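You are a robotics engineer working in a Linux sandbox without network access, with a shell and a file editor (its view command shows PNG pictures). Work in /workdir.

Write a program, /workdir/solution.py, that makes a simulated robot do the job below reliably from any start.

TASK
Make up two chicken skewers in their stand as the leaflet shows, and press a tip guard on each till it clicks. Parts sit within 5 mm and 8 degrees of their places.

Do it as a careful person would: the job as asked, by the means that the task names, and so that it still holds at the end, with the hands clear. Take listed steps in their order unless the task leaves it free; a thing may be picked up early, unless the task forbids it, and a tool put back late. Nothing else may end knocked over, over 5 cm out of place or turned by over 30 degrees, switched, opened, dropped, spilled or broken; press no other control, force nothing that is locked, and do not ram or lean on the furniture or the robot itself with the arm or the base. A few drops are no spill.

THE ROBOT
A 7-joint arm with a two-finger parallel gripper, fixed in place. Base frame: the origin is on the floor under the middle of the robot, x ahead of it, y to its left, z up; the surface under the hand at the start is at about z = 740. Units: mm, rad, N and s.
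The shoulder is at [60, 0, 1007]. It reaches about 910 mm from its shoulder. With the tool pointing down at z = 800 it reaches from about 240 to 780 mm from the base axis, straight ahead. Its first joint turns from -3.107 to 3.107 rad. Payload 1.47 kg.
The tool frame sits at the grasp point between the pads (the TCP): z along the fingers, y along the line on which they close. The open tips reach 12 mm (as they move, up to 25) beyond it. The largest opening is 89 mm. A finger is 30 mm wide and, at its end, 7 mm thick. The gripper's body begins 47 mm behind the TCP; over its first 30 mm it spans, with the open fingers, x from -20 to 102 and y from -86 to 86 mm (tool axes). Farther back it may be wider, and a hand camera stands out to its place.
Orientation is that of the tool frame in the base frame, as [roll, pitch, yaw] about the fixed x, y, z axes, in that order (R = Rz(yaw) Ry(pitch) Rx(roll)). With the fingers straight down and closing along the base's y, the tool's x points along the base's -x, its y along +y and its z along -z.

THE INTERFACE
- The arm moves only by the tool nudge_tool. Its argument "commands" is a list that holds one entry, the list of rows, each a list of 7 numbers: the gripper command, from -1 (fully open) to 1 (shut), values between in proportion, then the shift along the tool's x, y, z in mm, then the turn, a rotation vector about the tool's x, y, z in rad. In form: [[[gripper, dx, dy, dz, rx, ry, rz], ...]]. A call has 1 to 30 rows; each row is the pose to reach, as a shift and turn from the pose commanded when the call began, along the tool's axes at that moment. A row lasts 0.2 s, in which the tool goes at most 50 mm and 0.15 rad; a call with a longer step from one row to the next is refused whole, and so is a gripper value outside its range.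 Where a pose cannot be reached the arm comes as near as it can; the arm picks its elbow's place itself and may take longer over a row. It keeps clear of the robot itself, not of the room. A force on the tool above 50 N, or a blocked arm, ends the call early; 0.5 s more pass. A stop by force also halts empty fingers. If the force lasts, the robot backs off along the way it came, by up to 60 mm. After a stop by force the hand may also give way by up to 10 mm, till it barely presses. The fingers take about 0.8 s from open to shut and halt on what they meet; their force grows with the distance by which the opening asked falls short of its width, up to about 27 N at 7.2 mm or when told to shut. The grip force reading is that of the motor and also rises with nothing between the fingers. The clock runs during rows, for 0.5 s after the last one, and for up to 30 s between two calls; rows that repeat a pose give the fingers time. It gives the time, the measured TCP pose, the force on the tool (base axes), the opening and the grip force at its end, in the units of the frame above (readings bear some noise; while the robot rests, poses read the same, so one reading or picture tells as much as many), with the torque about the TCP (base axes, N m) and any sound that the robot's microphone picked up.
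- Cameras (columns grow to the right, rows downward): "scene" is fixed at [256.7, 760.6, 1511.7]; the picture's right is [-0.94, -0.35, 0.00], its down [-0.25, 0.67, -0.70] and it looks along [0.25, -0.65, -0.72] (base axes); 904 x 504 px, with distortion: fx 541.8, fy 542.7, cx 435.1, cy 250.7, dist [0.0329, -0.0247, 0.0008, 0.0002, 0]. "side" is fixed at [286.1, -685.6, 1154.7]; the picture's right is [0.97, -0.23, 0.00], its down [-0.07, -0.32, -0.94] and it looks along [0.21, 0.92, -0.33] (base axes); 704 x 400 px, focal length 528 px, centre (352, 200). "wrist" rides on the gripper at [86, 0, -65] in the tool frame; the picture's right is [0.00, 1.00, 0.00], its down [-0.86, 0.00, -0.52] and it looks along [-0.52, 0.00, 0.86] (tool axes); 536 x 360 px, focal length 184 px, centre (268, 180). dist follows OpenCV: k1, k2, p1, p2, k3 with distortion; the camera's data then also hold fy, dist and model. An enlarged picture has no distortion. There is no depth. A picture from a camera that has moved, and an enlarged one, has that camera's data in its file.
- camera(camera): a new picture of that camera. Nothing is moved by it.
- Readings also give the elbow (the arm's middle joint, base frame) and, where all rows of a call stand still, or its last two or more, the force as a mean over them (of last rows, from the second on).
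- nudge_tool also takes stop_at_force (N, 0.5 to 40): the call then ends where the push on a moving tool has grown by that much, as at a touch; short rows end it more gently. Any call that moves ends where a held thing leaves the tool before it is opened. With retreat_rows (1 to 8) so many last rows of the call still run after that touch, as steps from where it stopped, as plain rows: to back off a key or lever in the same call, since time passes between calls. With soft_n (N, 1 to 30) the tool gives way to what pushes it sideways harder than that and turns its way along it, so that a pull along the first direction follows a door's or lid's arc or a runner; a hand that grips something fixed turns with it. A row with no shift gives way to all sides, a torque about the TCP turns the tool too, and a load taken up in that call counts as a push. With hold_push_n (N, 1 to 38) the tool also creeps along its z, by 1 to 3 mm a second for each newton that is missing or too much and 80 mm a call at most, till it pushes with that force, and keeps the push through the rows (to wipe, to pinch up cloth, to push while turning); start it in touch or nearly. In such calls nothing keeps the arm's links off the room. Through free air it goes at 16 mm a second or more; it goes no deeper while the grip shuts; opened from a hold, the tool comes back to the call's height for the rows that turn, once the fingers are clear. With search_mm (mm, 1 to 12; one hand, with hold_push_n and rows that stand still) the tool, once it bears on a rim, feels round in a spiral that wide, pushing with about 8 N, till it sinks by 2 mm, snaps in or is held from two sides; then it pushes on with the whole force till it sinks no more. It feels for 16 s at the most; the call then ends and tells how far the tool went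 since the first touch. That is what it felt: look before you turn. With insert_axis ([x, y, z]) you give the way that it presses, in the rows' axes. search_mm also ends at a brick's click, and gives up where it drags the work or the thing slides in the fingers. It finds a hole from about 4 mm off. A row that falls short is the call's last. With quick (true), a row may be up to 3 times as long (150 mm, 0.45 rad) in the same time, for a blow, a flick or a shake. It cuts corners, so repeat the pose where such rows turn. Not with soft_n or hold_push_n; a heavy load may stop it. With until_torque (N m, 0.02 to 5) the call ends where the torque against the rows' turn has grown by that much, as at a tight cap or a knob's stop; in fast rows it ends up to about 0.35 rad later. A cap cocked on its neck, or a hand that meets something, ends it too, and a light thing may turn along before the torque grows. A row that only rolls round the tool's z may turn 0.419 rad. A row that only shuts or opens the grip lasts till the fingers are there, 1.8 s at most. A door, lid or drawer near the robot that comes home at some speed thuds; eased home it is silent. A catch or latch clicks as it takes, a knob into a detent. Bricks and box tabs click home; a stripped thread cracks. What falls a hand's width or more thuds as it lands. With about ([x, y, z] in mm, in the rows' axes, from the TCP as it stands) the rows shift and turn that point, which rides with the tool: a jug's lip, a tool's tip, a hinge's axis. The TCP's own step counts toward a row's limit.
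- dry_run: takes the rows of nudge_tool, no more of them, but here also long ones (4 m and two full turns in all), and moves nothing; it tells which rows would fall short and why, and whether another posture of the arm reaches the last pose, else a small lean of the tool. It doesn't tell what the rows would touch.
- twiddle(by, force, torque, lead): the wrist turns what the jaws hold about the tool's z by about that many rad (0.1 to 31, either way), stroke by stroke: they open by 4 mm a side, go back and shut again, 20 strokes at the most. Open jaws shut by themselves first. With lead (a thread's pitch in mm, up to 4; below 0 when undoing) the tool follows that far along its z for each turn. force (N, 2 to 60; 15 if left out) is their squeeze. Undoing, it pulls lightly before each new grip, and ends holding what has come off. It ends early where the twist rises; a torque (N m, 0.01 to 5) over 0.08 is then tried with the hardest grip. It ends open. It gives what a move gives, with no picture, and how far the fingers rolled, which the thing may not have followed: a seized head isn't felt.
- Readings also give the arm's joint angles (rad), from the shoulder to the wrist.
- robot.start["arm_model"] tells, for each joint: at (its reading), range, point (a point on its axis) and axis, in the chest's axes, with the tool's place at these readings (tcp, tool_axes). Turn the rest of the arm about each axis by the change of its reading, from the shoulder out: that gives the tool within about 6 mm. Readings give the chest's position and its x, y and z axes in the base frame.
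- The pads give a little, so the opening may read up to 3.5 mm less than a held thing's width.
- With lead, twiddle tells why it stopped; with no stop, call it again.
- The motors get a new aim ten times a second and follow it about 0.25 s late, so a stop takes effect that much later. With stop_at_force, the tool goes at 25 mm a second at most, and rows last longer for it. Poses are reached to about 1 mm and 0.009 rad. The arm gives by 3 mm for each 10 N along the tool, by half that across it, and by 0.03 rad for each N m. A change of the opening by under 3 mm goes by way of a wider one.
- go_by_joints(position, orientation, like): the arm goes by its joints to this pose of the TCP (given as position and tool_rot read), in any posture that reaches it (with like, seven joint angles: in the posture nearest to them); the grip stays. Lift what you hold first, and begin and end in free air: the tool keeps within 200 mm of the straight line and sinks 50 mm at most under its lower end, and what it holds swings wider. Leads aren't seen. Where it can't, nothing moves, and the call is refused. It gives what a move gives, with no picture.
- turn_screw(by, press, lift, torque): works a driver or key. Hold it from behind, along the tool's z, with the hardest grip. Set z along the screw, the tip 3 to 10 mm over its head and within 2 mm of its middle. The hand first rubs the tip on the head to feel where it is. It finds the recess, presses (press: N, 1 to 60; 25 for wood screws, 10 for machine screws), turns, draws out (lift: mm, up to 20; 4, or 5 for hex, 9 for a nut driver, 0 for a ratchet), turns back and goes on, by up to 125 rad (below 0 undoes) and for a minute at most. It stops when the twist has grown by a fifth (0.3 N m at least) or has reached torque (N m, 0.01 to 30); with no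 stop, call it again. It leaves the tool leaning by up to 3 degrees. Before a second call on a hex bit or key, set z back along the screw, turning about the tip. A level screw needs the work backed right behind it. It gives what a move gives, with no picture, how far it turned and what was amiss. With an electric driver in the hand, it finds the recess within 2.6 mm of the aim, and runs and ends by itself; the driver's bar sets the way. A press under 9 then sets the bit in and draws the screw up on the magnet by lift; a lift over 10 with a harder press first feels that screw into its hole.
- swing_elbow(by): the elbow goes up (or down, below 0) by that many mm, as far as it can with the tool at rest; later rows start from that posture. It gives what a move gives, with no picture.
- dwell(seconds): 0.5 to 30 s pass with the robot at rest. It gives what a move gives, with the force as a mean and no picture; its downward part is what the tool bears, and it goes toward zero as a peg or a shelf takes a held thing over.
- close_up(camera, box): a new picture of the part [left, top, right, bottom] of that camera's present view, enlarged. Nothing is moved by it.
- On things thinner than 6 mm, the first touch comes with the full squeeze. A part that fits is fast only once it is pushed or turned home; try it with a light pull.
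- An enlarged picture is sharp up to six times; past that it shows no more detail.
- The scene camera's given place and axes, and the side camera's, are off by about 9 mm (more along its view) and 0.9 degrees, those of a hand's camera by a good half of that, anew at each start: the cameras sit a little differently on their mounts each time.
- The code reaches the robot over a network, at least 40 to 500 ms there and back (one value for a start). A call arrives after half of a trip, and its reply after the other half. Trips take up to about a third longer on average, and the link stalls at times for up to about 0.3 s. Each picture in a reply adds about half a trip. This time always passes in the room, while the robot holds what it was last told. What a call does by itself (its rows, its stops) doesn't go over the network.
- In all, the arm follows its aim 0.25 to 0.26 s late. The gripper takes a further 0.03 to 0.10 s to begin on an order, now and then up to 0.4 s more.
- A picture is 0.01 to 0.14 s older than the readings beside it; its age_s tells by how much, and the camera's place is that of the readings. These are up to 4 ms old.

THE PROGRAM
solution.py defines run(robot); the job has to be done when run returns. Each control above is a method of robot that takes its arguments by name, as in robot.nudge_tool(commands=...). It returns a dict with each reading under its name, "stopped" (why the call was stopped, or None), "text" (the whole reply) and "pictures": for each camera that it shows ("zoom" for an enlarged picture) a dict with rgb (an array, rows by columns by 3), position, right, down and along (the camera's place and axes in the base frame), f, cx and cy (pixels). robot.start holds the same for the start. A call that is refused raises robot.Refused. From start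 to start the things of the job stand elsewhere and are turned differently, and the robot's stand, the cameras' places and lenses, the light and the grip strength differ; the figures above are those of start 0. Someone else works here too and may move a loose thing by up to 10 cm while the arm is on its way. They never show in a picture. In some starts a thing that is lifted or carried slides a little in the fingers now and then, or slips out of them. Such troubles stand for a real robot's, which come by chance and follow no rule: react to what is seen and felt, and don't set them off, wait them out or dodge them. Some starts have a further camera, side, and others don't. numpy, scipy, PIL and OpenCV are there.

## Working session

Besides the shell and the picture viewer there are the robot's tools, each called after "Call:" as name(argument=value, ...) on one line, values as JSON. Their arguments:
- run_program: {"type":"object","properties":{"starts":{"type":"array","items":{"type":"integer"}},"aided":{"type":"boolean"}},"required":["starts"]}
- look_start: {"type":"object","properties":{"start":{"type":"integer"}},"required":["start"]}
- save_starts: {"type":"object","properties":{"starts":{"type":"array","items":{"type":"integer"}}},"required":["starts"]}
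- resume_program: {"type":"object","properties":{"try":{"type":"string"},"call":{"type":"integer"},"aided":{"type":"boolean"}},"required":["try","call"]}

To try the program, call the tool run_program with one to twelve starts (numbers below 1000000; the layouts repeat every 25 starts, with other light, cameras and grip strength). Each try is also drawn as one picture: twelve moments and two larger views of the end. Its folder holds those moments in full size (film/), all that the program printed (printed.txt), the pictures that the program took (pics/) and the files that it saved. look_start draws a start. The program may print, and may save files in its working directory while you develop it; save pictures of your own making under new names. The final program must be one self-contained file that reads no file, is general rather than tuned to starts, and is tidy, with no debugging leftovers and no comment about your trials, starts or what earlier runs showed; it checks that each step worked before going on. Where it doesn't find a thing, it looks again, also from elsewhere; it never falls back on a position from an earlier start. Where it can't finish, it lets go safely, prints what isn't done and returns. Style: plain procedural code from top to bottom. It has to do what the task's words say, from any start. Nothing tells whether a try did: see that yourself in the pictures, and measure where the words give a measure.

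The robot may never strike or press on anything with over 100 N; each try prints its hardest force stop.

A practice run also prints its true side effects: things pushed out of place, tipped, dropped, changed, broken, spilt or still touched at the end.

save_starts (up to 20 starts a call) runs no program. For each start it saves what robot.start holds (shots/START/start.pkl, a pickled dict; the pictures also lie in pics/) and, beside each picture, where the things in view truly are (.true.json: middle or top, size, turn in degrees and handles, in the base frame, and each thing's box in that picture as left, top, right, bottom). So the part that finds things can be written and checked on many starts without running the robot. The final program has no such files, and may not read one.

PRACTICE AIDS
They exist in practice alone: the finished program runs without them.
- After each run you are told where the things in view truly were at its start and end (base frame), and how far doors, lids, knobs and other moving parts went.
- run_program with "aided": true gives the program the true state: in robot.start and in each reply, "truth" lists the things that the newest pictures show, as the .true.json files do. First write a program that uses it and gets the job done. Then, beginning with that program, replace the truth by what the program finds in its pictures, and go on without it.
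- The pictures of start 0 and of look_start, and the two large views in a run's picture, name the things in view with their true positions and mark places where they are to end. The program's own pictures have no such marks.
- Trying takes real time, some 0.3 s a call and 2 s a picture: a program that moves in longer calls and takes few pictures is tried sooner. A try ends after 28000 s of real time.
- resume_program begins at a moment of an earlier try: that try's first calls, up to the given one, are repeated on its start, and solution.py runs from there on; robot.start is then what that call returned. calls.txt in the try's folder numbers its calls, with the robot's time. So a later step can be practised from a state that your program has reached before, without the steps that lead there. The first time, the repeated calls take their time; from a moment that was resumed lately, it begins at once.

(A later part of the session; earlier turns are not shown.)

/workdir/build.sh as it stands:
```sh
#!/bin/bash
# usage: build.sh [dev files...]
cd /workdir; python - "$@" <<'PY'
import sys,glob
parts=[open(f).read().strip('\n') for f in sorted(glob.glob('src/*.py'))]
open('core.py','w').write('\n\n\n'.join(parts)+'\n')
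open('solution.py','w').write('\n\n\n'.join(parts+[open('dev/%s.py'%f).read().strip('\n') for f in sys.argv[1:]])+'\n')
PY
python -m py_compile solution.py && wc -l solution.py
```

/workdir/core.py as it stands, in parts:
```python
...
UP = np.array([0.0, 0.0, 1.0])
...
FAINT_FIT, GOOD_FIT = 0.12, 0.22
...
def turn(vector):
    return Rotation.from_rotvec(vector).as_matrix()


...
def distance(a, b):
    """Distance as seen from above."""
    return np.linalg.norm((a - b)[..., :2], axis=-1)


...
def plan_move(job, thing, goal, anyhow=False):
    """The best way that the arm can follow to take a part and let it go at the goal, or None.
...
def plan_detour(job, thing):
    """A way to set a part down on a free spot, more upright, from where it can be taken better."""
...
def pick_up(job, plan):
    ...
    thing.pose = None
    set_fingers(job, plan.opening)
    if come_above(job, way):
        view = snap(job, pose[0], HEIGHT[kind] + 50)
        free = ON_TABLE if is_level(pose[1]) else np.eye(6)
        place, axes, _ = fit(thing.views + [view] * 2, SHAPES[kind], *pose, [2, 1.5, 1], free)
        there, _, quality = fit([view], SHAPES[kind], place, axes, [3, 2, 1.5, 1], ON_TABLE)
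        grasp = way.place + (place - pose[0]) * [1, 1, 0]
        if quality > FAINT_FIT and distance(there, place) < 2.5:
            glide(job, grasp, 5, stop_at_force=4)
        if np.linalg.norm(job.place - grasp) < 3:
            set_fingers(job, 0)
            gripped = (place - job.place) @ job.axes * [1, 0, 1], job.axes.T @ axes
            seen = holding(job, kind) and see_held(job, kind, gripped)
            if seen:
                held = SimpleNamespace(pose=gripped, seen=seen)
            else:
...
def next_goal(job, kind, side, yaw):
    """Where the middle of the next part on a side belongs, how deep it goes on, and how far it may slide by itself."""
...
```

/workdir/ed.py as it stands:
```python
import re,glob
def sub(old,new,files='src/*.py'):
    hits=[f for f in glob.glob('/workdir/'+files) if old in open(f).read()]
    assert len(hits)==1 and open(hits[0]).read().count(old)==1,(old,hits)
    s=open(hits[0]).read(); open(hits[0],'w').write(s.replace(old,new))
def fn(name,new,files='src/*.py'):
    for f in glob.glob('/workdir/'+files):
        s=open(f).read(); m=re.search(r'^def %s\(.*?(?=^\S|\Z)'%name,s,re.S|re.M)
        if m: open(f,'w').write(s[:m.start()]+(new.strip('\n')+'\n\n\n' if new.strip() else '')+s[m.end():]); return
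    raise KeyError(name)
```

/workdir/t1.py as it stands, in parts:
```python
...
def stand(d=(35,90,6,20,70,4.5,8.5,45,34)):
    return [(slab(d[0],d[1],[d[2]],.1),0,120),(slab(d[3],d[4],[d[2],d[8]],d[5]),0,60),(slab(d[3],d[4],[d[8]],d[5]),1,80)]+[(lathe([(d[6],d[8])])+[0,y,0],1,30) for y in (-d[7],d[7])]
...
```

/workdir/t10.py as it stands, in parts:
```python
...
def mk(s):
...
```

Call:
run_program(starts=[30], aided=true)

```text
start 30: the program ran to its end; ended at 1048 s after 664 calls; force stops 0; side effects: none; picture: runs/035_start30/film.png
truly, at the start (base frame, mm): steel skewer middle [591.0, -80.0, 771.0], turned -90.0 degrees; chicken cube middle [711.0, 201.0, 766.0], turned 158.0 degrees; green pepper ring middle [528.0, -217.0, 749.0], turned 64.0 degrees; chicken cube middle [551.0, 353.0, 766.0], turned -71.0 degrees; cherry tomato middle [508.0, 85.0, 766.0], turned 10.0 degrees; chicken cube middle [484.0, 411.0, 766.0], turned 35.0 degrees; steel skewer middle [591.0, -140.0, 771.0], turned -90.0 degrees; chicken cube middle [700.0, 336.0, 766.0], turned 47.0 degrees; green pepper ring middle [494.0, 191.0, 763.0], turned -61.0 degrees; chicken cube middle [467.0, 499.0, 766.0], turned 107.0 degrees; cherry tomato middle [501.0, 302.0, 766.0], turned 125.0 degrees; chicken cube middle [475.0, 596.0, 766.0], turned -50.0 degrees; tip guard middle [428.0, -49.0, 749.0], turned 146.0 degrees; tip guard middle [471.0, -21.0, 763.0], turned -22.0 degrees; steel vegetable tray middle [630.0, 40.0, 760.0], turned -90.0 degrees; skewer stand middle [620.0, 240.0, 771.0], turned -90.0 degrees
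truly, at the end (base frame, mm): steel skewer middle [620.0, 285.0, 857.0], turned -30.0 degrees; chicken cube middle [619.0, 286.0, 922.0], turned 10.0 degrees; green pepper ring middle [621.0, 196.0, 852.0], turned 97.0 degrees; chicken cube middle [619.0, 285.0, 873.0], turned -39.0 degrees; cherry tomato middle [620.0, 195.0, 897.0], turned 9.0 degrees; chicken cube middle [619.0, 284.0, 831.0], turned 0.0 degrees; steel skewer middle [620.0, 195.0, 857.0], turned -7.0 degrees; chicken cube middle [619.0, 195.0, 831.0], turned -55.0 degrees; green pepper ring middle [619.0, 284.0, 852.0], turned 139.0 degrees; chicken cube middle [619.0, 194.0, 873.0], turned -5.0 degrees; cherry tomato middle [619.0, 284.0, 897.0], turned 93.0 degrees; chicken cube middle [619.0, 195.0, 922.0], turned 46.0 degrees; tip guard middle [620.0, 195.0, 951.0], turned -94.0 degrees; tip guard middle [620.0, 285.0, 951.0], turned 98.0 degrees; skewer stand middle [620.0, 240.0, 771.0], turned -90.0 degrees; long green board middle [600.0, 240.0, 756.0], turned -90.0 degrees
Both skewers are made up and both tip guards have clicked.
```

```bash
cd /workdir; python rep.py 035 | cut -c1-190; grep "fit is_seated" runs/035*/trace.txt; cut -c1-150 /tmp/plan_all.txt
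```

```text
== runs/035_start30 cpu 136.780144302
  #112 plan NONE chicken [711.51 199.71 765.5 ]
  #141 SET_DOWN
  #141 NEWPLACE ('chicken cube', 570.0, -146.0, 766.0) 60.0 0
  #185 tries 3 SEATED chicken TRUTH chicken d[-0.4  0.1  0.5] yaw0 tilt0 stand [619.6
  #218 NEWPLACE ('chicken cube', 472.0, 467.0, 766.0) 105.0 1
  #224 PICK_FAILED
  #224 NEWPLACE ('chicken cube', 482.0, 401.0, 766.0) 97.0 0
  #224 plan NONE chicken [700.74 335.09 764.82]
  #224 plan NONE chicken [700.74 335.09 764.82]
  #245 SET_DOWN
  #245 NEWPLACE ('chicken cube', 618.0, 25.0, 770.0) -45.0 0
  #281 tries 3 SEATED chicken TRUTH chicken d[-0.8  1.1  0.5] yaw-55 tilt0 stand [619
  #306 held pepper [-6.5   0.14 30.73] moved [-3.24  0.82  5.8 ] turned [ 0.06 -0.08  0.03]
  #496 #496 t813 pick_up/withdraw/glide [569.0, -149.7, 1041.4] F [0.6, 0.3, -0.2] gap 0.1  {'heard': 'thud'}
  #497 NEWPLACE ('chicken cube', 568.0, -144.0, 766.0) 60.0 0
  #497 tries 1 NOT_SEATED chicken TRUTH chicken d[ -0.4   1.1 -48.5] yaw-39 tilt0 sta
  #497 survey ch1.07 ch1.03 gu0.99 gu0.56 gu0.47 gu0.47 gu0.46 gu0.45 gu0.45
  minq {'measure_stand': 0.37, 'pick_up': 0.13, 'see_held': -0.07, 'is_seated': 0.7, 'follow_stand': 0.08} refused 0
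   fit is_seated q0.72 [ 1.18 -0.27  1.57]
   fit is_seated q0.70 [ 0.28 -0.37  1.16]
0 46s
1 56s c1.2/t78/f1
2 47s
3 62s c1.2/t-57/f3 c3.9/t10/f0!
4 42s p1.2/t65/f2
5 74s c4.6/t-57/f11!
6 52s
7 87s NONE('chicken',69.0,58.0,-2)
8 52s
9 54s
10 48s p1.0/t65/f7
11 48s
12 49s
13 54s
14 45s c3.1/t-30/f3! c1.9/t-15/f0!
15 51s c3.0/t38/f0
16 42s c0.6/t45/f2 p1.3/t-57/f5
17 46s p2.6/t-45/f0
18 95s c2.0/t-57/f0 DETOUR('chicken',101.0,59.0,12) c2.9/t-45/f0!
19 45s
20 46s
21 43s
22 48s
23 48s
24 42s
```

```bash
cd /workdir && cat t10.py | head -40; grep -A14 "#217 " runs/035*/trace.txt | cut -c1-140; python - <<'E'
import glob,re,numpy as np
Q={}
for f in glob.glob('/workdir/runs/0[2-9]*/trace.txt'):
    L=open(f).read().split('\n')
    for i,l in enumerate(L):
        if l.startswith('plan ') and 'NONE' not in l: kind=l.split()[1]
        if "['pick_up']" in l:
            e=np.linalg.norm(np.array(re.search(r'd\[(.*?)\]',l)[1].split(),float)); Q.setdefault((kind,bool(e<3.5)),[]).append(float(re.search(r' q(\S+)',L[i+2] if 'fit' in L[i+1] else L[i+3])[1]))
for k,v in sorted(Q.items()): print(k,len(v),np.sort(v)[:6] if k[1] else np.sort(v)[-6:])
E
```

```text
from off import *
from mont import start
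def mk(s):
    job=begin(SimpleNamespace(start=start(s))); T=truth(s); m,B=board_of(T); m[2]=754
    job.board=(m,B); job.stand=(m+B@[20,0,0],B); job.trays=[(m+B@[0,250,0],B),(m+B@[30,-200,0],B)]; job.ground=fixed_relief(job)
    for t in T:
        if t['name'] not in KIND: continue
        k=KIND[t['name']]; c=np.array(t['centre']); R=turn(t['yaw']*DEGREE*UP)
        if k=='skewer': R=R@turn([-np.pi/2,0,0])
        elif t['tilt']: R=(B if abs(((c-m)@B)[1])<440 else turn(np.pi/2*UP)@B)@turn([0,-t['tilt']*DEGREE,0])
        else: c[2]+=HEIGHT[k]/2-height_above(job,job.ground,c)
        job.things.append(SimpleNamespace(kind=k,place=c-(k=='skewer')*68*R[:,2],score=1,pose=None,true=(c,R)))
    return job
if __name__=='__main__':
  for s in map(int,sys.argv[1:]):
    job=mk(s); out=[]; t0=time.time(); holes=[job.stand[0]+job.stand[1]@[0,y,34] for y in (45,-45)]
    for k,yaws in RECIPE:
        for i in (0,1):
            goal=next_goal(job,k,i,yaws and yaws[i])
            plan=None
            for th in [t for t in job.things if t.kind==k]:
                th.pose=th.true; p=plan_move(job,th,goal)
                if p and (not plan or p.cost<plan.cost): plan=p
                if plan and plan.cost<3.2: break
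            if not plan:
                if not [t for t in job.things if t.kind==k]: out.append('--'); continue
                plan=plan_detour(job,th); out.append(('DETOUR' if plan else 'NONE')+str((k,*((th.place-job.stand[0])@job.stand[1])[:2].round().tolist(),round(wrap(heading(th.pose[1][:,0])-heading(job.stand[1][:,0]),np.pi/2)/DEGREE))).replace(' ',''))
            if plan:
                th=plan.thing; hold=(th.pose[0]-plan.take.place)@plan.take.axes
                out.append('%s%.1f/t%.0f/f%.0f%s'%(k[0],plan.cost,-np.degrees(np.arctan2(plan.leave.axes[2,0],-plan.leave.axes[2,2])),(plan.leave.place+plan.leave.axes@hold-plan.goal.place)[2],'!'*int(plan.opening<plan.release)))
            job.things=[t for t in job.things if t is not th]
            job.filled[i]=31 if k=='skewer' else 165-goal.depth+HEIGHT[k]
    print(s,'%.0fs'%(time.time()-t0),' '.join(out).replace('-0','0'))
  #217 t336 come_above/travel/swing [457.3, 494.7, 1047.5] F [0.8, -0.1, -0.1] gap 43.1  
  #218 t338 pick_up/come_above/glide [458.2, 495.3, 839.8] F [0.4, -0.4, -0.5] gap 43.1  
   view 84 ['pick_up'] TRUTH chicken d[  4.8 -31.1   0.5] yaw105 tilt1
NEWPLACE ('chicken cube', 472.0, 467.0, 766.0) 105.0 1
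   fit pick_up q0.30 [-0.03 -0.33  0.  ]
   fit pick_up q0.13 [ 0.18 -1.52  0.  ]
  #220 t341 add_part/pick_up/glide [455.6, 495.5, 784.8] F [0.0, -0.1, 0.4] gap 43.1  
  #221 t343 pick_up/set_fingers/glide [455.8, 495.4, 785.3] F [-0.7, 0.9, 0.9] gap 0.2  {'mean force': [-0.04, -0.01, 0.2]}
  #222 t344 pick_up/set_fingers/glide [455.8, 495.4, 785.3] F [-1.0, -0.5, -0.2] gap 43.3  {'mean force': [0.23, 0.1, -0.14]}
  #223 t346 pick_up/withdraw/glide [456.4, 494.0, 839.6] F [0.3, 0.1, -1.0] gap 43.3  
  #224 t348 pick_up/withdraw/glide [455.0, 496.5, 1046.5] F [0.4, -0.2, 0.4] gap 43.3  
PICK_FAILED
NEWPLACE ('chicken cube', 482.0, 401.0, 766.0) 97.0 0
pose chicken [86, 87] [700.74 335.09 764.82] tilt6 q0.71 TRUTH chicken d[-0.7  0.9  1.2] yaw47 tilt0
plan NONE chicken [700.74 335.09 764.82]
('chicken', False) 6 [-0.21 -0.2  -0.2  -0.12 -0.09  0.13]
('chicken', True) 269 [0.41 0.43 0.45 0.45 0.45 0.45]
('guard', False) 3 [0.13 0.23 0.25]
('guard', True) 86 [0.13 0.32 0.35 0.36 0.36 0.37]
('pepper', False) 1 [-0.21]
('pepper', True) 96 [0.43 0.44 0.46 0.47 0.49 0.55]
('skewer', False) 4 [0.61 0.68 0.69 0.71]
('skewer', True) 95 [0.44 0.48 0.5  0.51 0.51 0.53]
('tomato', False) 1 [-0.19]
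('tomato', True) 94 [0.27 0.27 0.29 0.31 0.31 0.41]
```

```bash
cd /workdir && python - <<'E'
from ed import *
sub("if quality > FAINT_FIT and distance(there, place) < 2.5:","if quality > GOOD_FIT and distance(there, place) < 2.5:")
E
./build.sh trace full; python rep.py 020_start107 | cut -c1-150
cat > t49.py <<'E'
"""hemmed-in cubes: is there a plan at the first chicken step, under measuring noise"""
from t10 import *
rng=np.random.default_rng(0)
for s in map(int,sys.argv[1:]):
    job=mk(s); job.filled={0:31,1:31}; job.things=[t for t in job.things if t.kind!='skewer']
    for th in job.things:
        loc=(th.place-job.stand[0])@job.stand[1]
        if th.kind!='chicken' or not(30<loc[0]<110 and abs(loc[1])<100): continue
        out=[]
        for i in range(3):
            th.pose=th.true[0]+rng.normal(0,.9,3)*[1,1,0],turn(rng.normal(0,.03)*UP)@th.true[1]
            a=plan_move(job,th,next_goal(job,'chicken',0,-90)); b=a or plan_detour(job,th); out.append('direct' if a else 'detour%.1f'%b.cost if b else 'NONE')
        th.pose=None; print(s,loc[:2].round(),*out,flush=True)
E
export OMP_NUM_THREADS=1 OPENBLAS_NUM_THREADS=1; (timeout 560 python t49.py 7 1 3 5 9 11 13 15 17 19 21 23 > /tmp/a & timeout 560 python t49.py 18 14 0 2 4 6 8 10 12 16 20 22 24; wait; cat /tmp/a)
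```

```text
1272 solution.py
== runs/020_start107 cpu 75.686704082
  #113 plan NONE chicken [276.72 626.85 766.05]
  #142 SET_DOWN
  #142 NEWPLACE ('chicken cube', 503.0, 232.0, 766.0) -150.0 0
  #163 #163 t247 deliver/come_above/glide [230.4, 569.5, 1011.7] F [0.6, 0.6, 0.5] gap 28.9  {'out of reach, approached as far as the arm can': 'row 3
  #164 #164 t248 deliver/come_above/glide [229.0, 570.6, 1009.4] F [-0.3, -0.4, 0.4] gap 28.9  {'out of reach, approached as far as the arm can': 'row
  #165 #165 t249 deliver/come_above/glide [228.9, 571.3, 1008.4] F [-0.3, -0.1, -0.7] gap 28.9  {'out of reach, approached as far as the arm can': 'ro
  #172 SET_DOWN
  #186 held chicken [-7.63  0.51 26.4 ] moved [-6.69  0.51  4.46] turned [ 0.03 -3.28  0.01]
  #191 held chicken [-0.9   0.76 24.37] moved [ 6.72  0.24 -2.03] turned [0.01 6.76 0.03]
  #195 held chicken [-1.13  0.88 23.87] moved [ 6.5   0.37 -2.53] turned [0.03 6.87 0.04]
  #199 held chicken [-0.75  0.82 24.11] moved [ 6.88  0.31 -2.29] turned [0.03 6.81 0.03]
  #206 tries 6 SEATED chicken TRUTH chicken d[-1.4  1.8 -0. ] yaw-45 tilt0 stand [269
  #391 held tomato [ 2.4   0.96 20.19] moved [ 3.47  0.88 -2.33] turned [ 0.01 -2.56  0.  ]
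  #423 held tomato [ 2.31  0.61 20.  ] moved [ 3.26  0.49 -2.33] turned [0.01 0.61 0.  ]
  minq {'measure_stand': 0.47, 'pick_up': 0.38, 'see_held': 0.24, 'is_seated_sk': 0.2, 'follow_stand': 0.18, 'is_seated': 0.43} refused 1
18 [101.  59.] detour1.4 detour1.4 detour1.4
14 [82. 22.] direct direct direct
2 [ 72. -44.] direct direct direct
2 [88. 67.] direct direct direct
4 [83. 25.] direct direct direct
6 [99. 23.] direct direct direct
8 [ 63. 100.] direct direct direct
10 [ 99. -33.] direct direct direct
20 [72. 60.] direct direct direct
22 [66. 42.] direct direct direct
7 [69. 58.] detour0.3 direct detour0.3
1 [99. 50.] detour0.0 direct direct
3 [ 72. -14.] detour0.3 detour0.3 detour0.3
3 [77. 52.] detour0.0 detour0.0 detour0.0
5 [ 91. -39.] detour0.0 detour0.0 detour0.0
5 [80. 96.] direct direct direct
9 [106.  53.] direct direct direct
11 [ 77. -55.] direct direct direct
11 [80. 61.] detour0.0 detour0.0 detour0.0
13 [67. 55.] detour0.3 detour0.3 detour0.3
15 [89. 55.] direct direct direct
19 [105.   3.] direct direct direct
19 [76. 95.] direct direct direct
21 [76. 20.] direct direct direct
21 [91. 71.] direct direct direct
23 [93. 33.] direct direct direct
23 [92. 87.] direct direct direct
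```

Call:
run_program(starts=[132,138,147,149,125,127,129,131,133,134,141,142], aided=true)

```text
start 132: the program ran to its end; ended at 918 s after 553 calls; force stops 0; side effects: none; picture: runs/036_start132/film.png
truly, at the start (base frame, mm): steel skewer middle [474.0, 291.0, 771.0], turned -45.0 degrees; chicken cube middle [127.0, 638.0, 770.0], turned 6.0 degrees; green pepper ring middle [341.0, 247.0, 763.0], turned 126.0 degrees; chicken cube middle [221.0, 430.0, 766.0], turned -112.0 degrees; cherry tomato middle [353.0, 398.0, 770.0], turned -122.0 degrees; chicken cube middle [103.0, 725.0, 770.0], turned 43.0 degrees; steel skewer middle [517.0, 248.0, 771.0], turned -45.0 degrees; chicken cube middle [276.0, 627.0, 766.0], turned 132.0 degrees; green pepper ring middle [170.0, 539.0, 763.0], turned 154.0 degrees; chicken cube middle [115.0, 476.0, 766.0], turned 121.0 degrees; cherry tomato middle [415.0, 482.0, 770.0], turned 150.0 degrees; chicken cube middle [6.0, 562.0, 766.0], turned -62.0 degrees; tip guard middle [569.0, 250.0, 763.0], turned -26.0 degrees; tip guard middle [235.0, 473.0, 763.0], turned -44.0 degrees; skewer stand middle [269.0, 537.0, 771.0], turned -45.0 degrees; long green board middle [255.0, 523.0, 756.0], turned -45.0 degrees
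truly, at the end (base frame, mm): steel skewer middle [237.0, 569.0, 857.0], turned -93.0 degrees; chicken cube middle [301.0, 506.0, 831.0], turned 170.0 degrees; green pepper ring middle [300.0, 505.0, 852.0], turned -51.0 degrees; chicken cube middle [237.0, 569.0, 831.0], turned -135.0 degrees; cherry tomato middle [301.0, 505.0, 897.0], turned 162.0 degrees; chicken cube middle [300.0, 506.0, 873.0], turned 40.0 degrees; steel skewer middle [301.0, 506.0, 857.0], turned 52.0 degrees; chicken cube middle [302.0, 506.0, 922.0], turned 90.0 degrees; green pepper ring middle [238.0, 570.0, 852.0], turned 173.0 degrees; chicken cube middle [238.0, 570.0, 873.0], turned 5.0 degrees; cherry tomato middle [237.0, 569.0, 897.0], turned 43.0 degrees; chicken cube middle [237.0, 569.0, 922.0], turned 54.0 degrees; tip guard middle [301.0, 506.0, 951.0], turned -176.0 degrees; tip guard middle [237.0, 569.0, 951.0], turned 31.0 degrees; steel vegetable tray middle [417.0, 403.0, 760.0], turned -45.0 degrees; skewer stand middle [269.0, 537.0, 771.0], turned -45.0 degrees
Both skewers are made up and both tip guards have clicked.

start 138: the program ran to its end; ended at 961 s after 548 calls; force stops 0; side effects: none; picture: runs/036_start138/film.png
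truly, at the start (base frame, mm): steel skewer middle [474.0, 291.0, 771.0], turned -45.0 degrees; chicken cube middle [226.0, 418.0, 766.0], turned 152.0 degrees; green pepper ring middle [431.0, 548.0, 763.0], turned 112.0 degrees; chicken cube middle [333.0, 644.0, 766.0], turned 11.0 degrees; cherry tomato middle [444.0, 129.0, 766.0], turned -74.0 degrees; chicken cube middle [277.0, 624.0, 766.0], turned -68.0 degrees; steel skewer middle [517.0, 248.0, 771.0], turned -45.0 degrees; chicken cube middle [38.0, 550.0, 766.0], turned -61.0 degrees; green pepper ring middle [273.0, 300.0, 763.0], turned -29.0 degrees; chicken cube middle [-11.0, 619.0, 766.0], turned -54.0 degrees; cherry tomato middle [166.0, 460.0, 766.0], turned -52.0 degrees; chicken cube middle [103.0, 633.0, 770.0], turned 66.0 degrees; tip guard middle [356.0, 535.0, 763.0], turned 37.0 degrees; tip guard middle [542.0, 161.0, 749.0], turned 158.0 degrees; steel meat tray middle [78.0, 700.0, 760.0], turned -45.0 degrees; skewer stand middle [269.0, 537.0, 771.0], turned -45.0 degrees
truly, at the end (base frame, mm): steel skewer middle [237.0, 569.0, 857.0], turned -61.0 degrees; chicken cube middle [238.0, 569.0, 831.0], turned -45.0 degrees; green pepper ring middle [237.0, 569.0, 852.0], turned -8.0 degrees; chicken cube middle [238.0, 568.0, 873.0], turned 4.0 degrees; cherry tomato middle [301.0, 506.0, 897.0], turned 45.0 degrees; chicken cube middle [300.0, 506.0, 922.0], turned 90.0 degrees; steel skewer middle [301.0, 506.0, 857.0], turned 52.0 degrees; chicken cube middle [300.0, 505.0, 873.0], turned 40.0 degrees; green pepper ring middle [302.0, 507.0, 852.0], turned 78.0 degrees; chicken cube middle [236.0, 569.0, 922.0], turned 55.0 degrees; cherry tomato middle [236.0, 569.0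, 897.0], turned -52.0 degrees; chicken cube middle [302.0, 505.0, 831.0], turned 169.0 degrees; tip guard middle [237.0, 569.0, 951.0], turned 22.0 degrees; tip guard middle [301.0, 506.0, 951.0], turned -8.0 degrees; steel vegetable tray middle [417.0, 403.0, 760.0], turned -45.0 degrees; skewer stand middle [269.0, 537.0, 771.0], turned -45.0 degrees
Both skewers are made up and both tip guards have clicked.

start 147: the program ran to its end; ended at 879 s after 505 calls; force stops 0; side effects: none; picture: runs/036_start147/film.png
truly, at the start (base frame, mm): steel skewer middle [491.0, -80.0, 771.0], turned -90.0 degrees; chicken cube middle [536.0, 424.0, 770.0], turned -95.0 degrees; green pepper ring middle [634.0, -32.0, 763.0], turned 177.0 degrees; chicken cube middle [369.0, 275.0, 766.0], turned 85.0 degrees; cherry tomato middle [623.0, 98.0, 766.0], turned 42.0 degrees; chicken cube middle [586.0, 282.0, 766.0], turned 20.0 degrees; steel skewer middle [491.0, -140.0, 771.0], turned -90.0 degrees; chicken cube middle [369.0, 575.0, 766.0], turned -108.0 degrees; green pepper ring middle [403.0, 127.0, 763.0], turned 170.0 degrees; chicken cube middle [388.0, 422.0, 766.0], turned 25.0 degrees; cherry tomato middle [455.0, 255.0, 766.0], turned -172.0 degrees; chicken cube middle [445.0, 346.0, 766.0], turned 95.0 degrees; tip guard middle [394.0, 165.0, 763.0], turned -150.0 degrees; tip guard middle [361.0, -160.0, 763.0], turned 66.0 degrees; skewer stand middle [520.0, 240.0, 771.0], turned -90.0 degrees; long green board middle [500.0, 240.0, 756.0], turned -90.0 degrees
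truly, at the end (base frame, mm): steel skewer middle [520.0, 285.0, 857.0], turned 31.0 degrees; chicken cube middle [520.0, 285.0, 873.0], turned -39.0 degrees; green pepper ring middle [521.0, 196.0, 852.0], turned -18.0 degrees; chicken cube middle [520.0, 196.0, 873.0], turned -5.0 degrees; cherry tomato middle [521.0, 195.0, 897.0], turned -19.0 degrees; chicken cube middle [519.0, 286.0, 831.0], turned -90.0 degrees; steel skewer middle [520.0, 195.0, 857.0], turned -5.0 degrees; chicken cube middle [519.0, 196.0, 922.0], turned 45.0 degrees; green pepper ring middle [520.0, 286.0, 852.0], turned 174.0 degrees; chicken cube middle [521.0, 285.0, 922.0], turned 9.0 degrees; cherry tomato middle [520.0, 285.0, 897.0], turned -66.0 degrees; chicken cube middle [519.0, 195.0, 831.0], turned -55.0 degrees; tip guard middle [520.0, 285.0, 951.0], turned 105.0 degrees; tip guard middle [520.0, 195.0, 951.0], turned 140.0 degrees; steel vegetable tray middle [530.0, 40.0, 760.0], turned -90.0 degrees; skewer stand middle [520.0, 240.0, 771.0], turned -90.0 degrees
Both skewers are made up and both tip guards have clicked.

start 149: the program ran to its end; ended at 826 s after 535 calls; force stops 0; side effects: none; picture: runs/036_start149/film.png
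truly, at the start (base frame, mm): steel skewer middle [441.0, -180.0, 771.0], turned -90.0 degrees; chicken cube middle [325.0, 278.0, 766.0], turned 154.0 degrees; green pepper ring middle [589.0, 21.0, 763.0], turned 26.0 degrees; chicken cube middle [340.0, 178.0, 766.0], turned 29.0 degrees; cherry tomato middle [355.0, -38.0, 766.0], turned -79.0 degrees; chicken cube middle [329.0, 395.0, 766.0], turned 164.0 degrees; steel skewer middle [441.0, -240.0, 771.0], turned -90.0 degrees; chicken cube middle [591.0, 175.0, 766.0], turned -61.0 degrees; green pepper ring middle [397.0, 96.0, 763.0], turned -57.0 degrees; chicken cube middle [421.0, 259.0, 766.0], turned 175.0 degrees; cherry tomato middle [480.0, -37.0, 770.0], turned 43.0 degrees; chicken cube middle [499.0, 313.0, 770.0], turned 130.0 degrees; tip guard middle [308.0, -46.0, 763.0], turned 85.0 degrees; tip guard middle [323.0, -215.0, 763.0], turned -157.0 degrees; skewer stand middle [470.0, 140.0, 771.0], turned -90.0 degrees; long green board middle [450.0, 140.0, 756.0], turned -90.0 degrees
truly, at the end (base frame, mm): steel skewer middle [470.0, 185.0, 857.0], turned 30.0 degrees; chicken cube middle [469.0, 94.0, 873.0], turned -5.0 degrees; green pepper ring middle [471.0, 185.0, 852.0], turned -38.0 degrees; chicken cube middle [469.0, 184.0, 873.0], turned -40.0 degrees; cherry tomato middle [470.0, 94.0, 897.0], turned -168.0 degrees; chicken cube middle [469.0, 94.0, 922.0], turned 46.0 degrees; steel skewer middle [470.0, 95.0, 857.0], turned -8.0 degrees; chicken cube middle [469.0, 185.0, 831.0], turned -89.0 degrees; green pepper ring middle [470.0, 95.0, 852.0], turned -12.0 degrees; chicken cube middle [469.0, 94.0, 831.0], turned -54.0 degrees; cherry tomato middle [471.0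, 185.0, 897.0], turned -18.0 degrees; chicken cube middle [469.0, 186.0, 922.0], turned 11.0 degrees; tip guard middle [470.0, 95.0, 951.0], turned -50.0 degrees; tip guard middle [470.0, 185.0, 951.0], turned -52.0 degrees; skewer stand middle [470.0, 140.0, 771.0], turned -90.0 degrees; long green board middle [450.0, 140.0, 756.0], turned -90.0 degrees
Both skewers are made up and both tip guards have clicked.

start 125: the program ran to its end; ended at 796 s after 515 calls; force stops 0; side effects: none; picture: runs/036_start125/film.png
truly, at the start (base frame, mm): steel skewer middle [541.0, -130.0, 771.0], turned -90.0 degrees; chicken cube middle [564.0, 347.0, 770.0], turned -4.0 degrees; green pepper ring middle [670.0, 3.0, 763.0], turned 124.0 degrees; chicken cube middle [424.0, 258.0, 766.0], turned 75.0 degrees; cherry tomato middle [504.0, 162.0, 766.0], turned 161.0 degrees; chicken cube middle [438.0, 361.0, 766.0], turned -101.0 degrees; steel skewer middle [541.0, -190.0, 771.0], turned -90.0 degrees; chicken cube middle [474.0, 264.0, 766.0], turned -25.0 degrees; green pepper ring middle [682.0, 246.0, 763.0], turned 70.0 degrees; chicken cube middle [433.0, 463.0, 766.0], turned 85.0 degrees; cherry tomato middle [437.0, 97.0, 766.0], turned 51.0 degrees; chicken cube middle [410.0, 408.0, 766.0], turned 85.0 degrees; tip guard middle [407.0, 10.0, 763.0], turned -17.0 degrees; tip guard middle [447.0, 30.0, 763.0], turned -78.0 degrees; skewer stand middle [570.0, 190.0, 771.0], turned -90.0 degrees; long green board middle [550.0, 190.0, 756.0], turned -90.0 degrees
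truly, at the end (base frame, mm): steel skewer middle [570.0, 235.0, 857.0], turned 30.0 degrees; chicken cube middle [571.0, 236.0, 831.0], turned -1.0 degrees; green pepper ring middle [570.0, 144.0, 852.0], turned -148.0 degrees; chicken cube middle [570.0, 144.0, 831.0], turned -145.0 degrees; cherry tomato middle [571.0, 235.0, 897.0], turned 118.0 degrees; chicken cube middle [571.0, 144.0, 873.0], turned -3.0 degrees; steel skewer middle [570.0, 145.0, 857.0], turned -6.0 degrees; chicken cube middle [571.0, 235.0, 873.0], turned -40.0 degrees; green pepper ring middle [571.0, 234.0, 852.0], turned -84.0 degrees; chicken cube middle [570.0, 145.0, 922.0], turned 45.0 degrees; cherry tomato middle [571.0, 146.0, 897.0], turned 125.0 degrees; chicken cube middle [570.0, 235.0, 922.0], turned 9.0 degrees; tip guard middle [570.0, 145.0, 951.0], turned 103.0 degrees; tip guard middle [571.0, 235.0, 951.0], turned -78.0 degrees; skewer stand middle [570.0, 190.0, 771.0], turned -90.0 degrees; long green board middle [550.0, 190.0, 756.0], turned -90.0 degrees
Both skewers are made up and both tip guards have clicked.

start 127: the program ran to its end; ended at 838 s after 515 calls; force stops 0; side effects: none; picture: runs/036_start127/film.png
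truly, at the start (base frame, mm): steel skewer middle [441.0, -30.0, 771.0], turned -90.0 degrees; chicken cube middle [450.0, 452.0, 770.0], turned 171.0 degrees; green pepper ring middle [307.0, 155.0, 763.0], turned -40.0 degrees; chicken cube middle [542.0, 246.0, 766.0], turned -118.0 degrees; cherry tomato middle [313.0, 233.0, 766.0], turned 86.0 degrees; chicken cube middle [335.0, 366.0, 766.0], turned -34.0 degrees; steel skewer middle [441.0, -90.0, 771.0], turned -90.0 degrees; chicken cube middle [558.0, 357.0, 766.0], turned -53.0 degrees; green pepper ring middle [583.0, 94.0, 763.0], turned -137.0 degrees; chicken cube middle [334.0, 441.0, 766.0], turned 24.0 degrees; cherry tomato middle [368.0, 311.0, 766.0], turned -84.0 degrees; chicken cube middle [302.0, 517.0, 766.0], turned -151.0 degrees; tip guard middle [410.0, 285.0, 763.0], turned 9.0 degrees; tip guard middle [561.0, 193.0, 763.0], turned -107.0 degrees; skewer stand middle [470.0, 290.0, 771.0], turned -90.0 degrees; long green board middle [450.0, 290.0, 756.0], turned -90.0 degrees
truly, at the end (base frame, mm): steel skewer middle [470.0, 335.0, 857.0], turned 31.0 degrees; chicken cube middle [470.0, 336.0, 873.0], turned -38.0 degrees; green pepper ring middle [470.0, 246.0, 852.0], turned -71.0 degrees; chicken cube middle [471.0, 336.0, 831.0], turned -90.0 degrees; cherry tomato middle [469.0, 246.0, 897.0], turned -94.0 degrees; chicken cube middle [470.0, 246.0, 873.0], turned -5.0 degrees; steel skewer middle [470.0, 245.0, 857.0], turned -12.0 degrees; chicken cube middle [470.0, 245.0, 831.0], turned -55.0 degrees; green pepper ring middle [469.0, 336.0, 852.0], turned 162.0 degrees; chicken cube middle [470.0, 336.0, 922.0], turned 10.0 degrees; cherry tomato middle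 [469.0, 336.0, 897.0], turned 36.0 degrees; chicken cube middle [469.0, 246.0, 922.0], turned 44.0 degrees; tip guard middle [470.0, 245.0, 951.0], turned 113.0 degrees; tip guard middle [470.0, 335.0, 951.0], turned 89.0 degrees; steel vegetable tray middle [480.0, 90.0, 760.0], turned -90.0 degrees; skewer stand middle [470.0, 290.0, 771.0], turned -90.0 degrees
Both skewers are made up and both tip guards have clicked.

start 129: the program ran to its end; ended at 1024 s after 565 calls; force stops 0; side effects: none; picture: runs/036_start129/film.png
truly, at the start (base frame, mm): steel skewer middle [441.0, -130.0, 771.0], turned -90.0 degrees; chicken cube middle [324.0, 101.0, 766.0], turned -136.0 degrees; green pepper ring middle [559.0, 137.0, 763.0], turned -35.0 degrees; chicken cube middle [500.0, 373.0, 770.0], turned -56.0 degrees; cherry tomato middle [389.0, 108.0, 766.0], turned -38.0 degrees; chicken cube middle [351.0, 211.0, 766.0], turned -8.0 degrees; steel skewer middle [441.0, -190.0, 771.0], turned -90.0 degrees; chicken cube middle [356.0, 161.0, 766.0], turned 10.0 degrees; green pepper ring middle [281.0, -232.0, 752.0], turned -88.0 degrees; chicken cube middle [553.0, 215.0, 766.0], turned 39.0 degrees; cherry tomato middle [286.0, 202.0, 752.0], turned 163.0 degrees; chicken cube middle [314.0, 361.0, 766.0], turned 113.0 degrees; tip guard middle [375.0, 265.0, 763.0], turned -37.0 degrees; tip guard middle [282.0, -2.0, 749.0], turned 51.0 degrees; skewer stand middle [470.0, 190.0, 771.0], turned -90.0 degrees; long green board middle [450.0, 190.0, 756.0], turned -90.0 degrees
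truly, at the end (base frame, mm): steel skewer middle [470.0, 235.0, 857.0], turned -150.0 degrees; chicken cube middle [470.0, 147.0, 873.0], turned -5.0 degrees; green pepper ring middle [469.0, 236.0, 852.0], turned 130.0 degrees; chicken cube middle [469.0, 146.0, 922.0], turned 44.0 degrees; cherry tomato middle [469.0, 236.0, 897.0], turned 20.0 degrees; chicken cube middle [471.0, 235.0, 873.0], turned -40.0 degrees; steel skewer middle [470.0, 146.0, 857.0], turned -8.0 degrees; chicken cube middle [469.0, 146.0, 831.0], turned -55.0 degrees; green pepper ring middle [470.0, 146.0, 852.0], turned -158.0 degrees; chicken cube middle [469.0, 236.0, 831.0], turned -92.0 degrees; cherry tomato middle [469.0, 146.0, 897.0], turned -77.0 degrees; chicken cube middle [469.0, 235.0, 922.0], turned 10.0 degrees; tip guard middle [470.0, 235.0, 951.0], turned -68.0 degrees; tip guard middle [470.0, 146.0, 951.0], turned 171.0 degrees; steel vegetable tray middle [480.0, -10.0, 760.0], turned -90.0 degrees; skewer stand middle [470.0, 190.0, 771.0], turned -90.0 degrees
Both skewers are made up and both tip guards have clicked.

start 131: the program ran to its end; ended at 786 s after 511 calls; force stops 0; side effects: none; picture: runs/036_start131/film.png
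truly, at the start (base frame, mm): steel skewer middle [441.0, -230.0, 771.0], turned -90.0 degrees; chicken cube middle [382.0, 128.0, 766.0], turned 161.0 degrees; green pepper ring middle [374.0, 24.0, 763.0], turned 69.0 degrees; chicken cube middle [306.0, 342.0, 766.0], turned 151.0 degrees; cherry tomato middle [570.0, -230.0, 766.0], turned 112.0 degrees; chicken cube middle [569.0, 113.0, 766.0], turned -57.0 degrees; steel skewer middle [441.0, -290.0, 771.0], turned -90.0 degrees; chicken cube middle [495.0, 210.0, 766.0], turned 179.0 degrees; green pepper ring middle [388.0, -112.0, 763.0], turned -79.0 degrees; chicken cube middle [394.0, 210.0, 766.0], turned 90.0 degrees; cherry tomato middle [570.0, -110.0, 767.0], turned 104.0 degrees; chicken cube middle [318.0, 283.0, 766.0], turned -44.0 degrees; tip guard middle [302.0, -196.0, 763.0], turned -103.0 degrees; tip guard middle [285.0, -137.0, 749.0], turned -55.0 degrees; steel vegetable tray middle [480.0, -110.0, 760.0], turned -90.0 degrees; skewer stand middle [470.0, 90.0, 771.0], turned -90.0 degrees
truly, at the end (base frame, mm): steel skewer middle [470.0, 135.0, 857.0], turned 30.0 degrees; chicken cube middle [471.0, 136.0, 873.0], turned -40.0 degrees; green pepper ring middle [471.0, 136.0, 852.0], turned -81.0 degrees; chicken cube middle [471.0, 46.0, 922.0], turned 45.0 degrees; cherry tomato middle [471.0, 45.0, 897.0], turned -143.0 degrees; chicken cube middle [471.0, 135.0, 831.0], turned -91.0 degrees; steel skewer middle [470.0, 45.0, 857.0], turned -10.0 degrees; chicken cube middle [470.0, 45.0, 831.0], turned -56.0 degrees; green pepper ring middle [470.0, 45.0, 852.0], turned 13.0 degrees; chicken cube middle [470.0, 46.0, 873.0], turned -5.0 degrees; cherry tomato middle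 [470.0, 135.0, 897.0], turned 45.0 degrees; chicken cube middle [470.0, 135.0, 922.0], turned 10.0 degrees; tip guard middle [470.0, 135.0, 951.0], turned -13.0 degrees; tip guard middle [470.0, 45.0, 951.0], turned -145.0 degrees; steel vegetable tray middle [480.0, -110.0, 760.0], turned -90.0 degrees; skewer stand middle [470.0, 90.0, 771.0], turned -90.0 degrees
Both skewers are made up and both tip guards have clicked.

start 133: the program ran to its end; ended at 898 s after 525 calls; force stops 0; side effects: none; picture: runs/036_start133/film.png
truly, at the start (base frame, mm): steel skewer middle [510.0, 255.0, 771.0], turned -45.0 degrees; chicken cube middle [410.0, 553.0, 766.0], turned 168.0 degrees; green pepper ring middle [268.0, 424.0, 763.0], turned 133.0 degrees; chicken cube middle [278.0, 617.0, 766.0], turned -137.0 degrees; cherry tomato middle [501.0, 478.0, 766.0], turned -46.0 degrees; chicken cube middle [8.0, 597.0, 766.0], turned 169.0 degrees; steel skewer middle [552.0, 213.0, 771.0], turned -45.0 degrees; chicken cube middle [90.0, 521.0, 766.0], turned -28.0 degrees; green pepper ring middle [378.0, 306.0, 763.0], turned -151.0 degrees; chicken cube middle [92.0, 737.0, 770.0], turned -52.0 degrees; cherry tomato middle [247.0, 347.0, 766.0], turned 60.0 degrees; chicken cube middle [136.0, 499.0, 766.0], turned -65.0 degrees; tip guard middle [380.0, 157.0, 749.0], turned 129.0 degrees; tip guard middle [175.0, 479.0, 763.0], turned -137.0 degrees; steel vegetable tray middle [453.0, 368.0, 760.0], turned -45.0 degrees; skewer stand middle [304.0, 502.0, 771.0], turned -45.0 degrees
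truly, at the end (base frame, mm): steel skewer middle [272.0, 534.0, 857.0], turned -89.0 degrees; chicken cube middle [272.0, 534.0, 831.0], turned -45.0 degrees; green pepper ring middle [271.0, 535.0, 852.0], turned 3.0 degrees; chicken cube middle [273.0, 535.0, 873.0], turned 5.0 degrees; cherry tomato middle [272.0, 534.0, 897.0], turned 89.0 degrees; chicken cube middle [335.0, 471.0, 922.0], turned 90.0 degrees; steel skewer middle [336.0, 471.0, 857.0], turned 55.0 degrees; chicken cube middle [336.0, 471.0, 873.0], turned 40.0 degrees; green pepper ring middle [336.0, 471.0, 852.0], turned -47.0 degrees; chicken cube middle [273.0, 535.0, 922.0], turned 55.0 degrees; cherry tomato middle [336.0, 471.0, 897.0], turned 90.0 degrees; chicken cube middle [336.0, 472.0, 831.0], turned -10.0 degrees; tip guard middle [336.0, 471.0, 951.0], turned 29.0 degrees; tip guard middle [272.0, 534.0, 951.0], turned -167.0 degrees; skewer stand middle [304.0, 502.0, 771.0], turned -45.0 degrees; long green board middle [290.0, 488.0, 756.0], turned -45.0 degrees
Both skewers are made up and both tip guards have clicked.

start 134: the program ran to its end; ended at 1031 s after 580 calls; force stops 0; side effects: none; picture: runs/036_start134/film.png
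truly, at the start (base frame, mm): steel skewer middle [441.0, -80.0, 771.0], turned -90.0 degrees; chicken cube middle [576.0, 293.0, 766.0], turned 81.0 degrees; green pepper ring middle [449.0, -198.0, 763.0], turned -137.0 degrees; chicken cube middle [372.0, 81.0, 766.0], turned 150.0 degrees; cherry tomato middle [367.0, 2.0, 766.0], turned -155.0 degrees; chicken cube middle [397.0, 319.0, 766.0], turned -67.0 degrees; steel skewer middle [441.0, -140.0, 771.0], turned -90.0 degrees; chicken cube middle [383.0, 246.0, 766.0], turned 154.0 degrees; green pepper ring middle [350.0, 176.0, 763.0], turned -148.0 degrees; chicken cube middle [328.0, 565.0, 766.0], turned -40.0 degrees; cherry tomato middle [398.0, 176.0, 766.0], turned 179.0 degrees; chicken cube middle [307.0, 459.0, 766.0], turned -130.0 degrees; tip guard middle [284.0, -13.0, 749.0], turned 45.0 degrees; tip guard middle [328.0, 218.0, 763.0], turned 153.0 degrees; skewer stand middle [470.0, 240.0, 771.0], turned -90.0 degrees; steel meat tray middle [450.0, 490.0, 760.0], turned -90.0 degrees
truly, at the end (base frame, mm): steel skewer middle [470.0, 285.0, 857.0], turned 32.0 degrees; chicken cube middle [470.0, 284.0, 831.0], turned -90.0 degrees; green pepper ring middle [469.0, 196.0, 852.0], turned -108.0 degrees; chicken cube middle [471.0, 194.0, 873.0], turned -5.0 degrees; cherry tomato middle [470.0, 194.0, 897.0], turned -51.0 degrees; chicken cube middle [469.0, 285.0, 873.0], turned -40.0 degrees; steel skewer middle [470.0, 195.0, 857.0], turned -6.0 degrees; chicken cube middle [470.0, 194.0, 831.0], turned -55.0 degrees; green pepper ring middle [470.0, 284.0, 852.0], turned -173.0 degrees; chicken cube middle [469.0, 285.0, 922.0], turned 10.0 degrees; cherry tomato middle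 [469.0, 286.0, 897.0], turned -104.0 degrees; chicken cube middle [470.0, 194.0, 922.0], turned 45.0 degrees; tip guard middle [470.0, 195.0, 951.0], turned 165.0 degrees; tip guard middle [470.0, 285.0, 951.0], turned 78.0 degrees; skewer stand middle [470.0, 240.0, 771.0], turned -90.0 degrees; long green board middle [450.0, 240.0, 756.0], turned -90.0 degrees
Both skewers are made up and both tip guards have clicked.

start 141: the program ran to its end; ended at 811 s after 540 calls; force stops 0; side effects: none; picture: runs/036_start141/film.png
truly, at the start (base frame, mm): steel skewer middle [441.0, -230.0, 771.0], turned -90.0 degrees; chicken cube middle [372.0, 6.0, 766.0], turned -136.0 degrees; green pepper ring middle [393.0, 73.0, 763.0], turned 172.0 degrees; chicken cube middle [283.0, 152.0, 758.0], turned 80.0 degrees; cherry tomato middle [463.0, -86.0, 770.0], turned -82.0 degrees; chicken cube middle [486.0, 340.0, 770.0], turned -2.0 degrees; steel skewer middle [441.0, -290.0, 771.0], turned -90.0 degrees; chicken cube middle [318.0, 101.0, 766.0], turned -172.0 degrees; green pepper ring middle [282.0, -260.0, 752.0], turned 89.0 degrees; chicken cube middle [450.0, 254.0, 770.0], turned -177.0 degrees; cherry tomato middle [322.0, 206.0, 766.0], turned 68.0 degrees; chicken cube middle [320.0, 430.0, 766.0], turned -50.0 degrees; tip guard middle [316.0, -299.0, 763.0], turned -6.0 degrees; tip guard middle [446.0, -365.0, 749.0], turned 16.0 degrees; skewer stand middle [470.0, 90.0, 771.0], turned -90.0 degrees; long green board middle [450.0, 90.0, 756.0], turned -90.0 degrees
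truly, at the end (base frame, mm): steel skewer middle [470.0, 136.0, 857.0], turned 41.0 degrees; chicken cube middle [471.0, 44.0, 831.0], turned -55.0 degrees; green pepper ring middle [471.0, 136.0, 852.0], turned 82.0 degrees; chicken cube middle [471.0, 46.0, 873.0], turned -4.0 degrees; cherry tomato middle [471.0, 136.0, 897.0], turned -130.0 degrees; chicken cube middle [471.0, 136.0, 922.0], turned 10.0 degrees; steel skewer middle [470.0, 45.0, 857.0], turned -7.0 degrees; chicken cube middle [471.0, 136.0, 873.0], turned -40.0 degrees; green pepper ring middle [471.0, 44.0, 852.0], turned -98.0 degrees; chicken cube middle [471.0, 135.0, 831.0], turned -90.0 degrees; cherry tomato middle [470.0, 45.0, 897.0], turned -86.0 degrees; chicken cube middle [472.0, 44.0, 922.0], turned 45.0 degrees; tip guard middle [470.0, 136.0, 951.0], turned -46.0 degrees; tip guard middle [470.0, 45.0, 951.0], turned -160.0 degrees; steel vegetable tray middle [480.0, -110.0, 760.0], turned -90.0 degrees; skewer stand middle [470.0, 90.0, 771.0], turned -90.0 degrees
Both skewers are made up and both tip guards have clicked.

start 142: the program ran to its end; ended at 1019 s after 525 calls; force stops 0; side effects: none; picture: runs/036_start142/film.png
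truly, at the start (base frame, mm): steel skewer middle [441.0, -130.0, 771.0], turned -90.0 degrees; chicken cube middle [321.0, 326.0, 766.0], turned -61.0 degrees; green pepper ring middle [544.0, 78.0, 763.0], turned 172.0 degrees; chicken cube middle [582.0, 282.0, 766.0], turned 146.0 degrees; cherry tomato middle [568.0, -127.0, 766.0], turned -8.0 degrees; chicken cube middle [302.0, 416.0, 766.0], turned 171.0 degrees; steel skewer middle [441.0, -190.0, 771.0], turned -90.0 degrees; chicken cube middle [414.0, 440.0, 770.0], turned -11.0 degrees; green pepper ring middle [416.0, -243.0, 763.0], turned 83.0 degrees; chicken cube middle [502.0, 361.0, 770.0], turned -107.0 degrees; cherry tomato middle [357.0, 235.0, 766.0], turned 73.0 degrees; chicken cube middle [312.0, 502.0, 766.0], turned 58.0 degrees; tip guard middle [560.0, 170.0, 763.0], turned -137.0 degrees; tip guard middle [330.0, 281.0, 763.0], turned 127.0 degrees; steel meat tray middle [450.0, 440.0, 760.0], turned -90.0 degrees; skewer stand middle [470.0, 190.0, 771.0], turned -90.0 degrees
truly, at the end (base frame, mm): steel skewer middle [470.0, 235.0, 857.0], turned 31.0 degrees; chicken cube middle [471.0, 235.0, 873.0], turned -40.0 degrees; green pepper ring middle [471.0, 235.0, 852.0], turned 36.0 degrees; chicken cube middle [471.0, 235.0, 831.0], turned -91.0 degrees; cherry tomato middle [471.0, 145.0, 897.0], turned -60.0 degrees; chicken cube middle [471.0, 235.0, 922.0], turned 10.0 degrees; steel skewer middle [470.0, 145.0, 857.0], turned -10.0 degrees; chicken cube middle [471.0, 145.0, 873.0], turned -5.0 degrees; green pepper ring middle [470.0, 144.0, 852.0], turned 53.0 degrees; chicken cube middle [470.0, 146.0, 831.0], turned -55.0 degrees; cherry tomato middle [471.0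, 235.0, 897.0], turned 133.0 degrees; chicken cube middle [471.0, 145.0, 922.0], turned 45.0 degrees; tip guard middle [470.0, 235.0, 951.0], turned -78.0 degrees; tip guard middle [470.0, 145.0, 951.0], turned -83.0 degrees; steel vegetable tray middle [480.0, -10.0, 760.0], turned -90.0 degrees; skewer stand middle [470.0, 190.0, 771.0], turned -90.0 degrees
Both skewers are made up and both tip guards have clicked.
```

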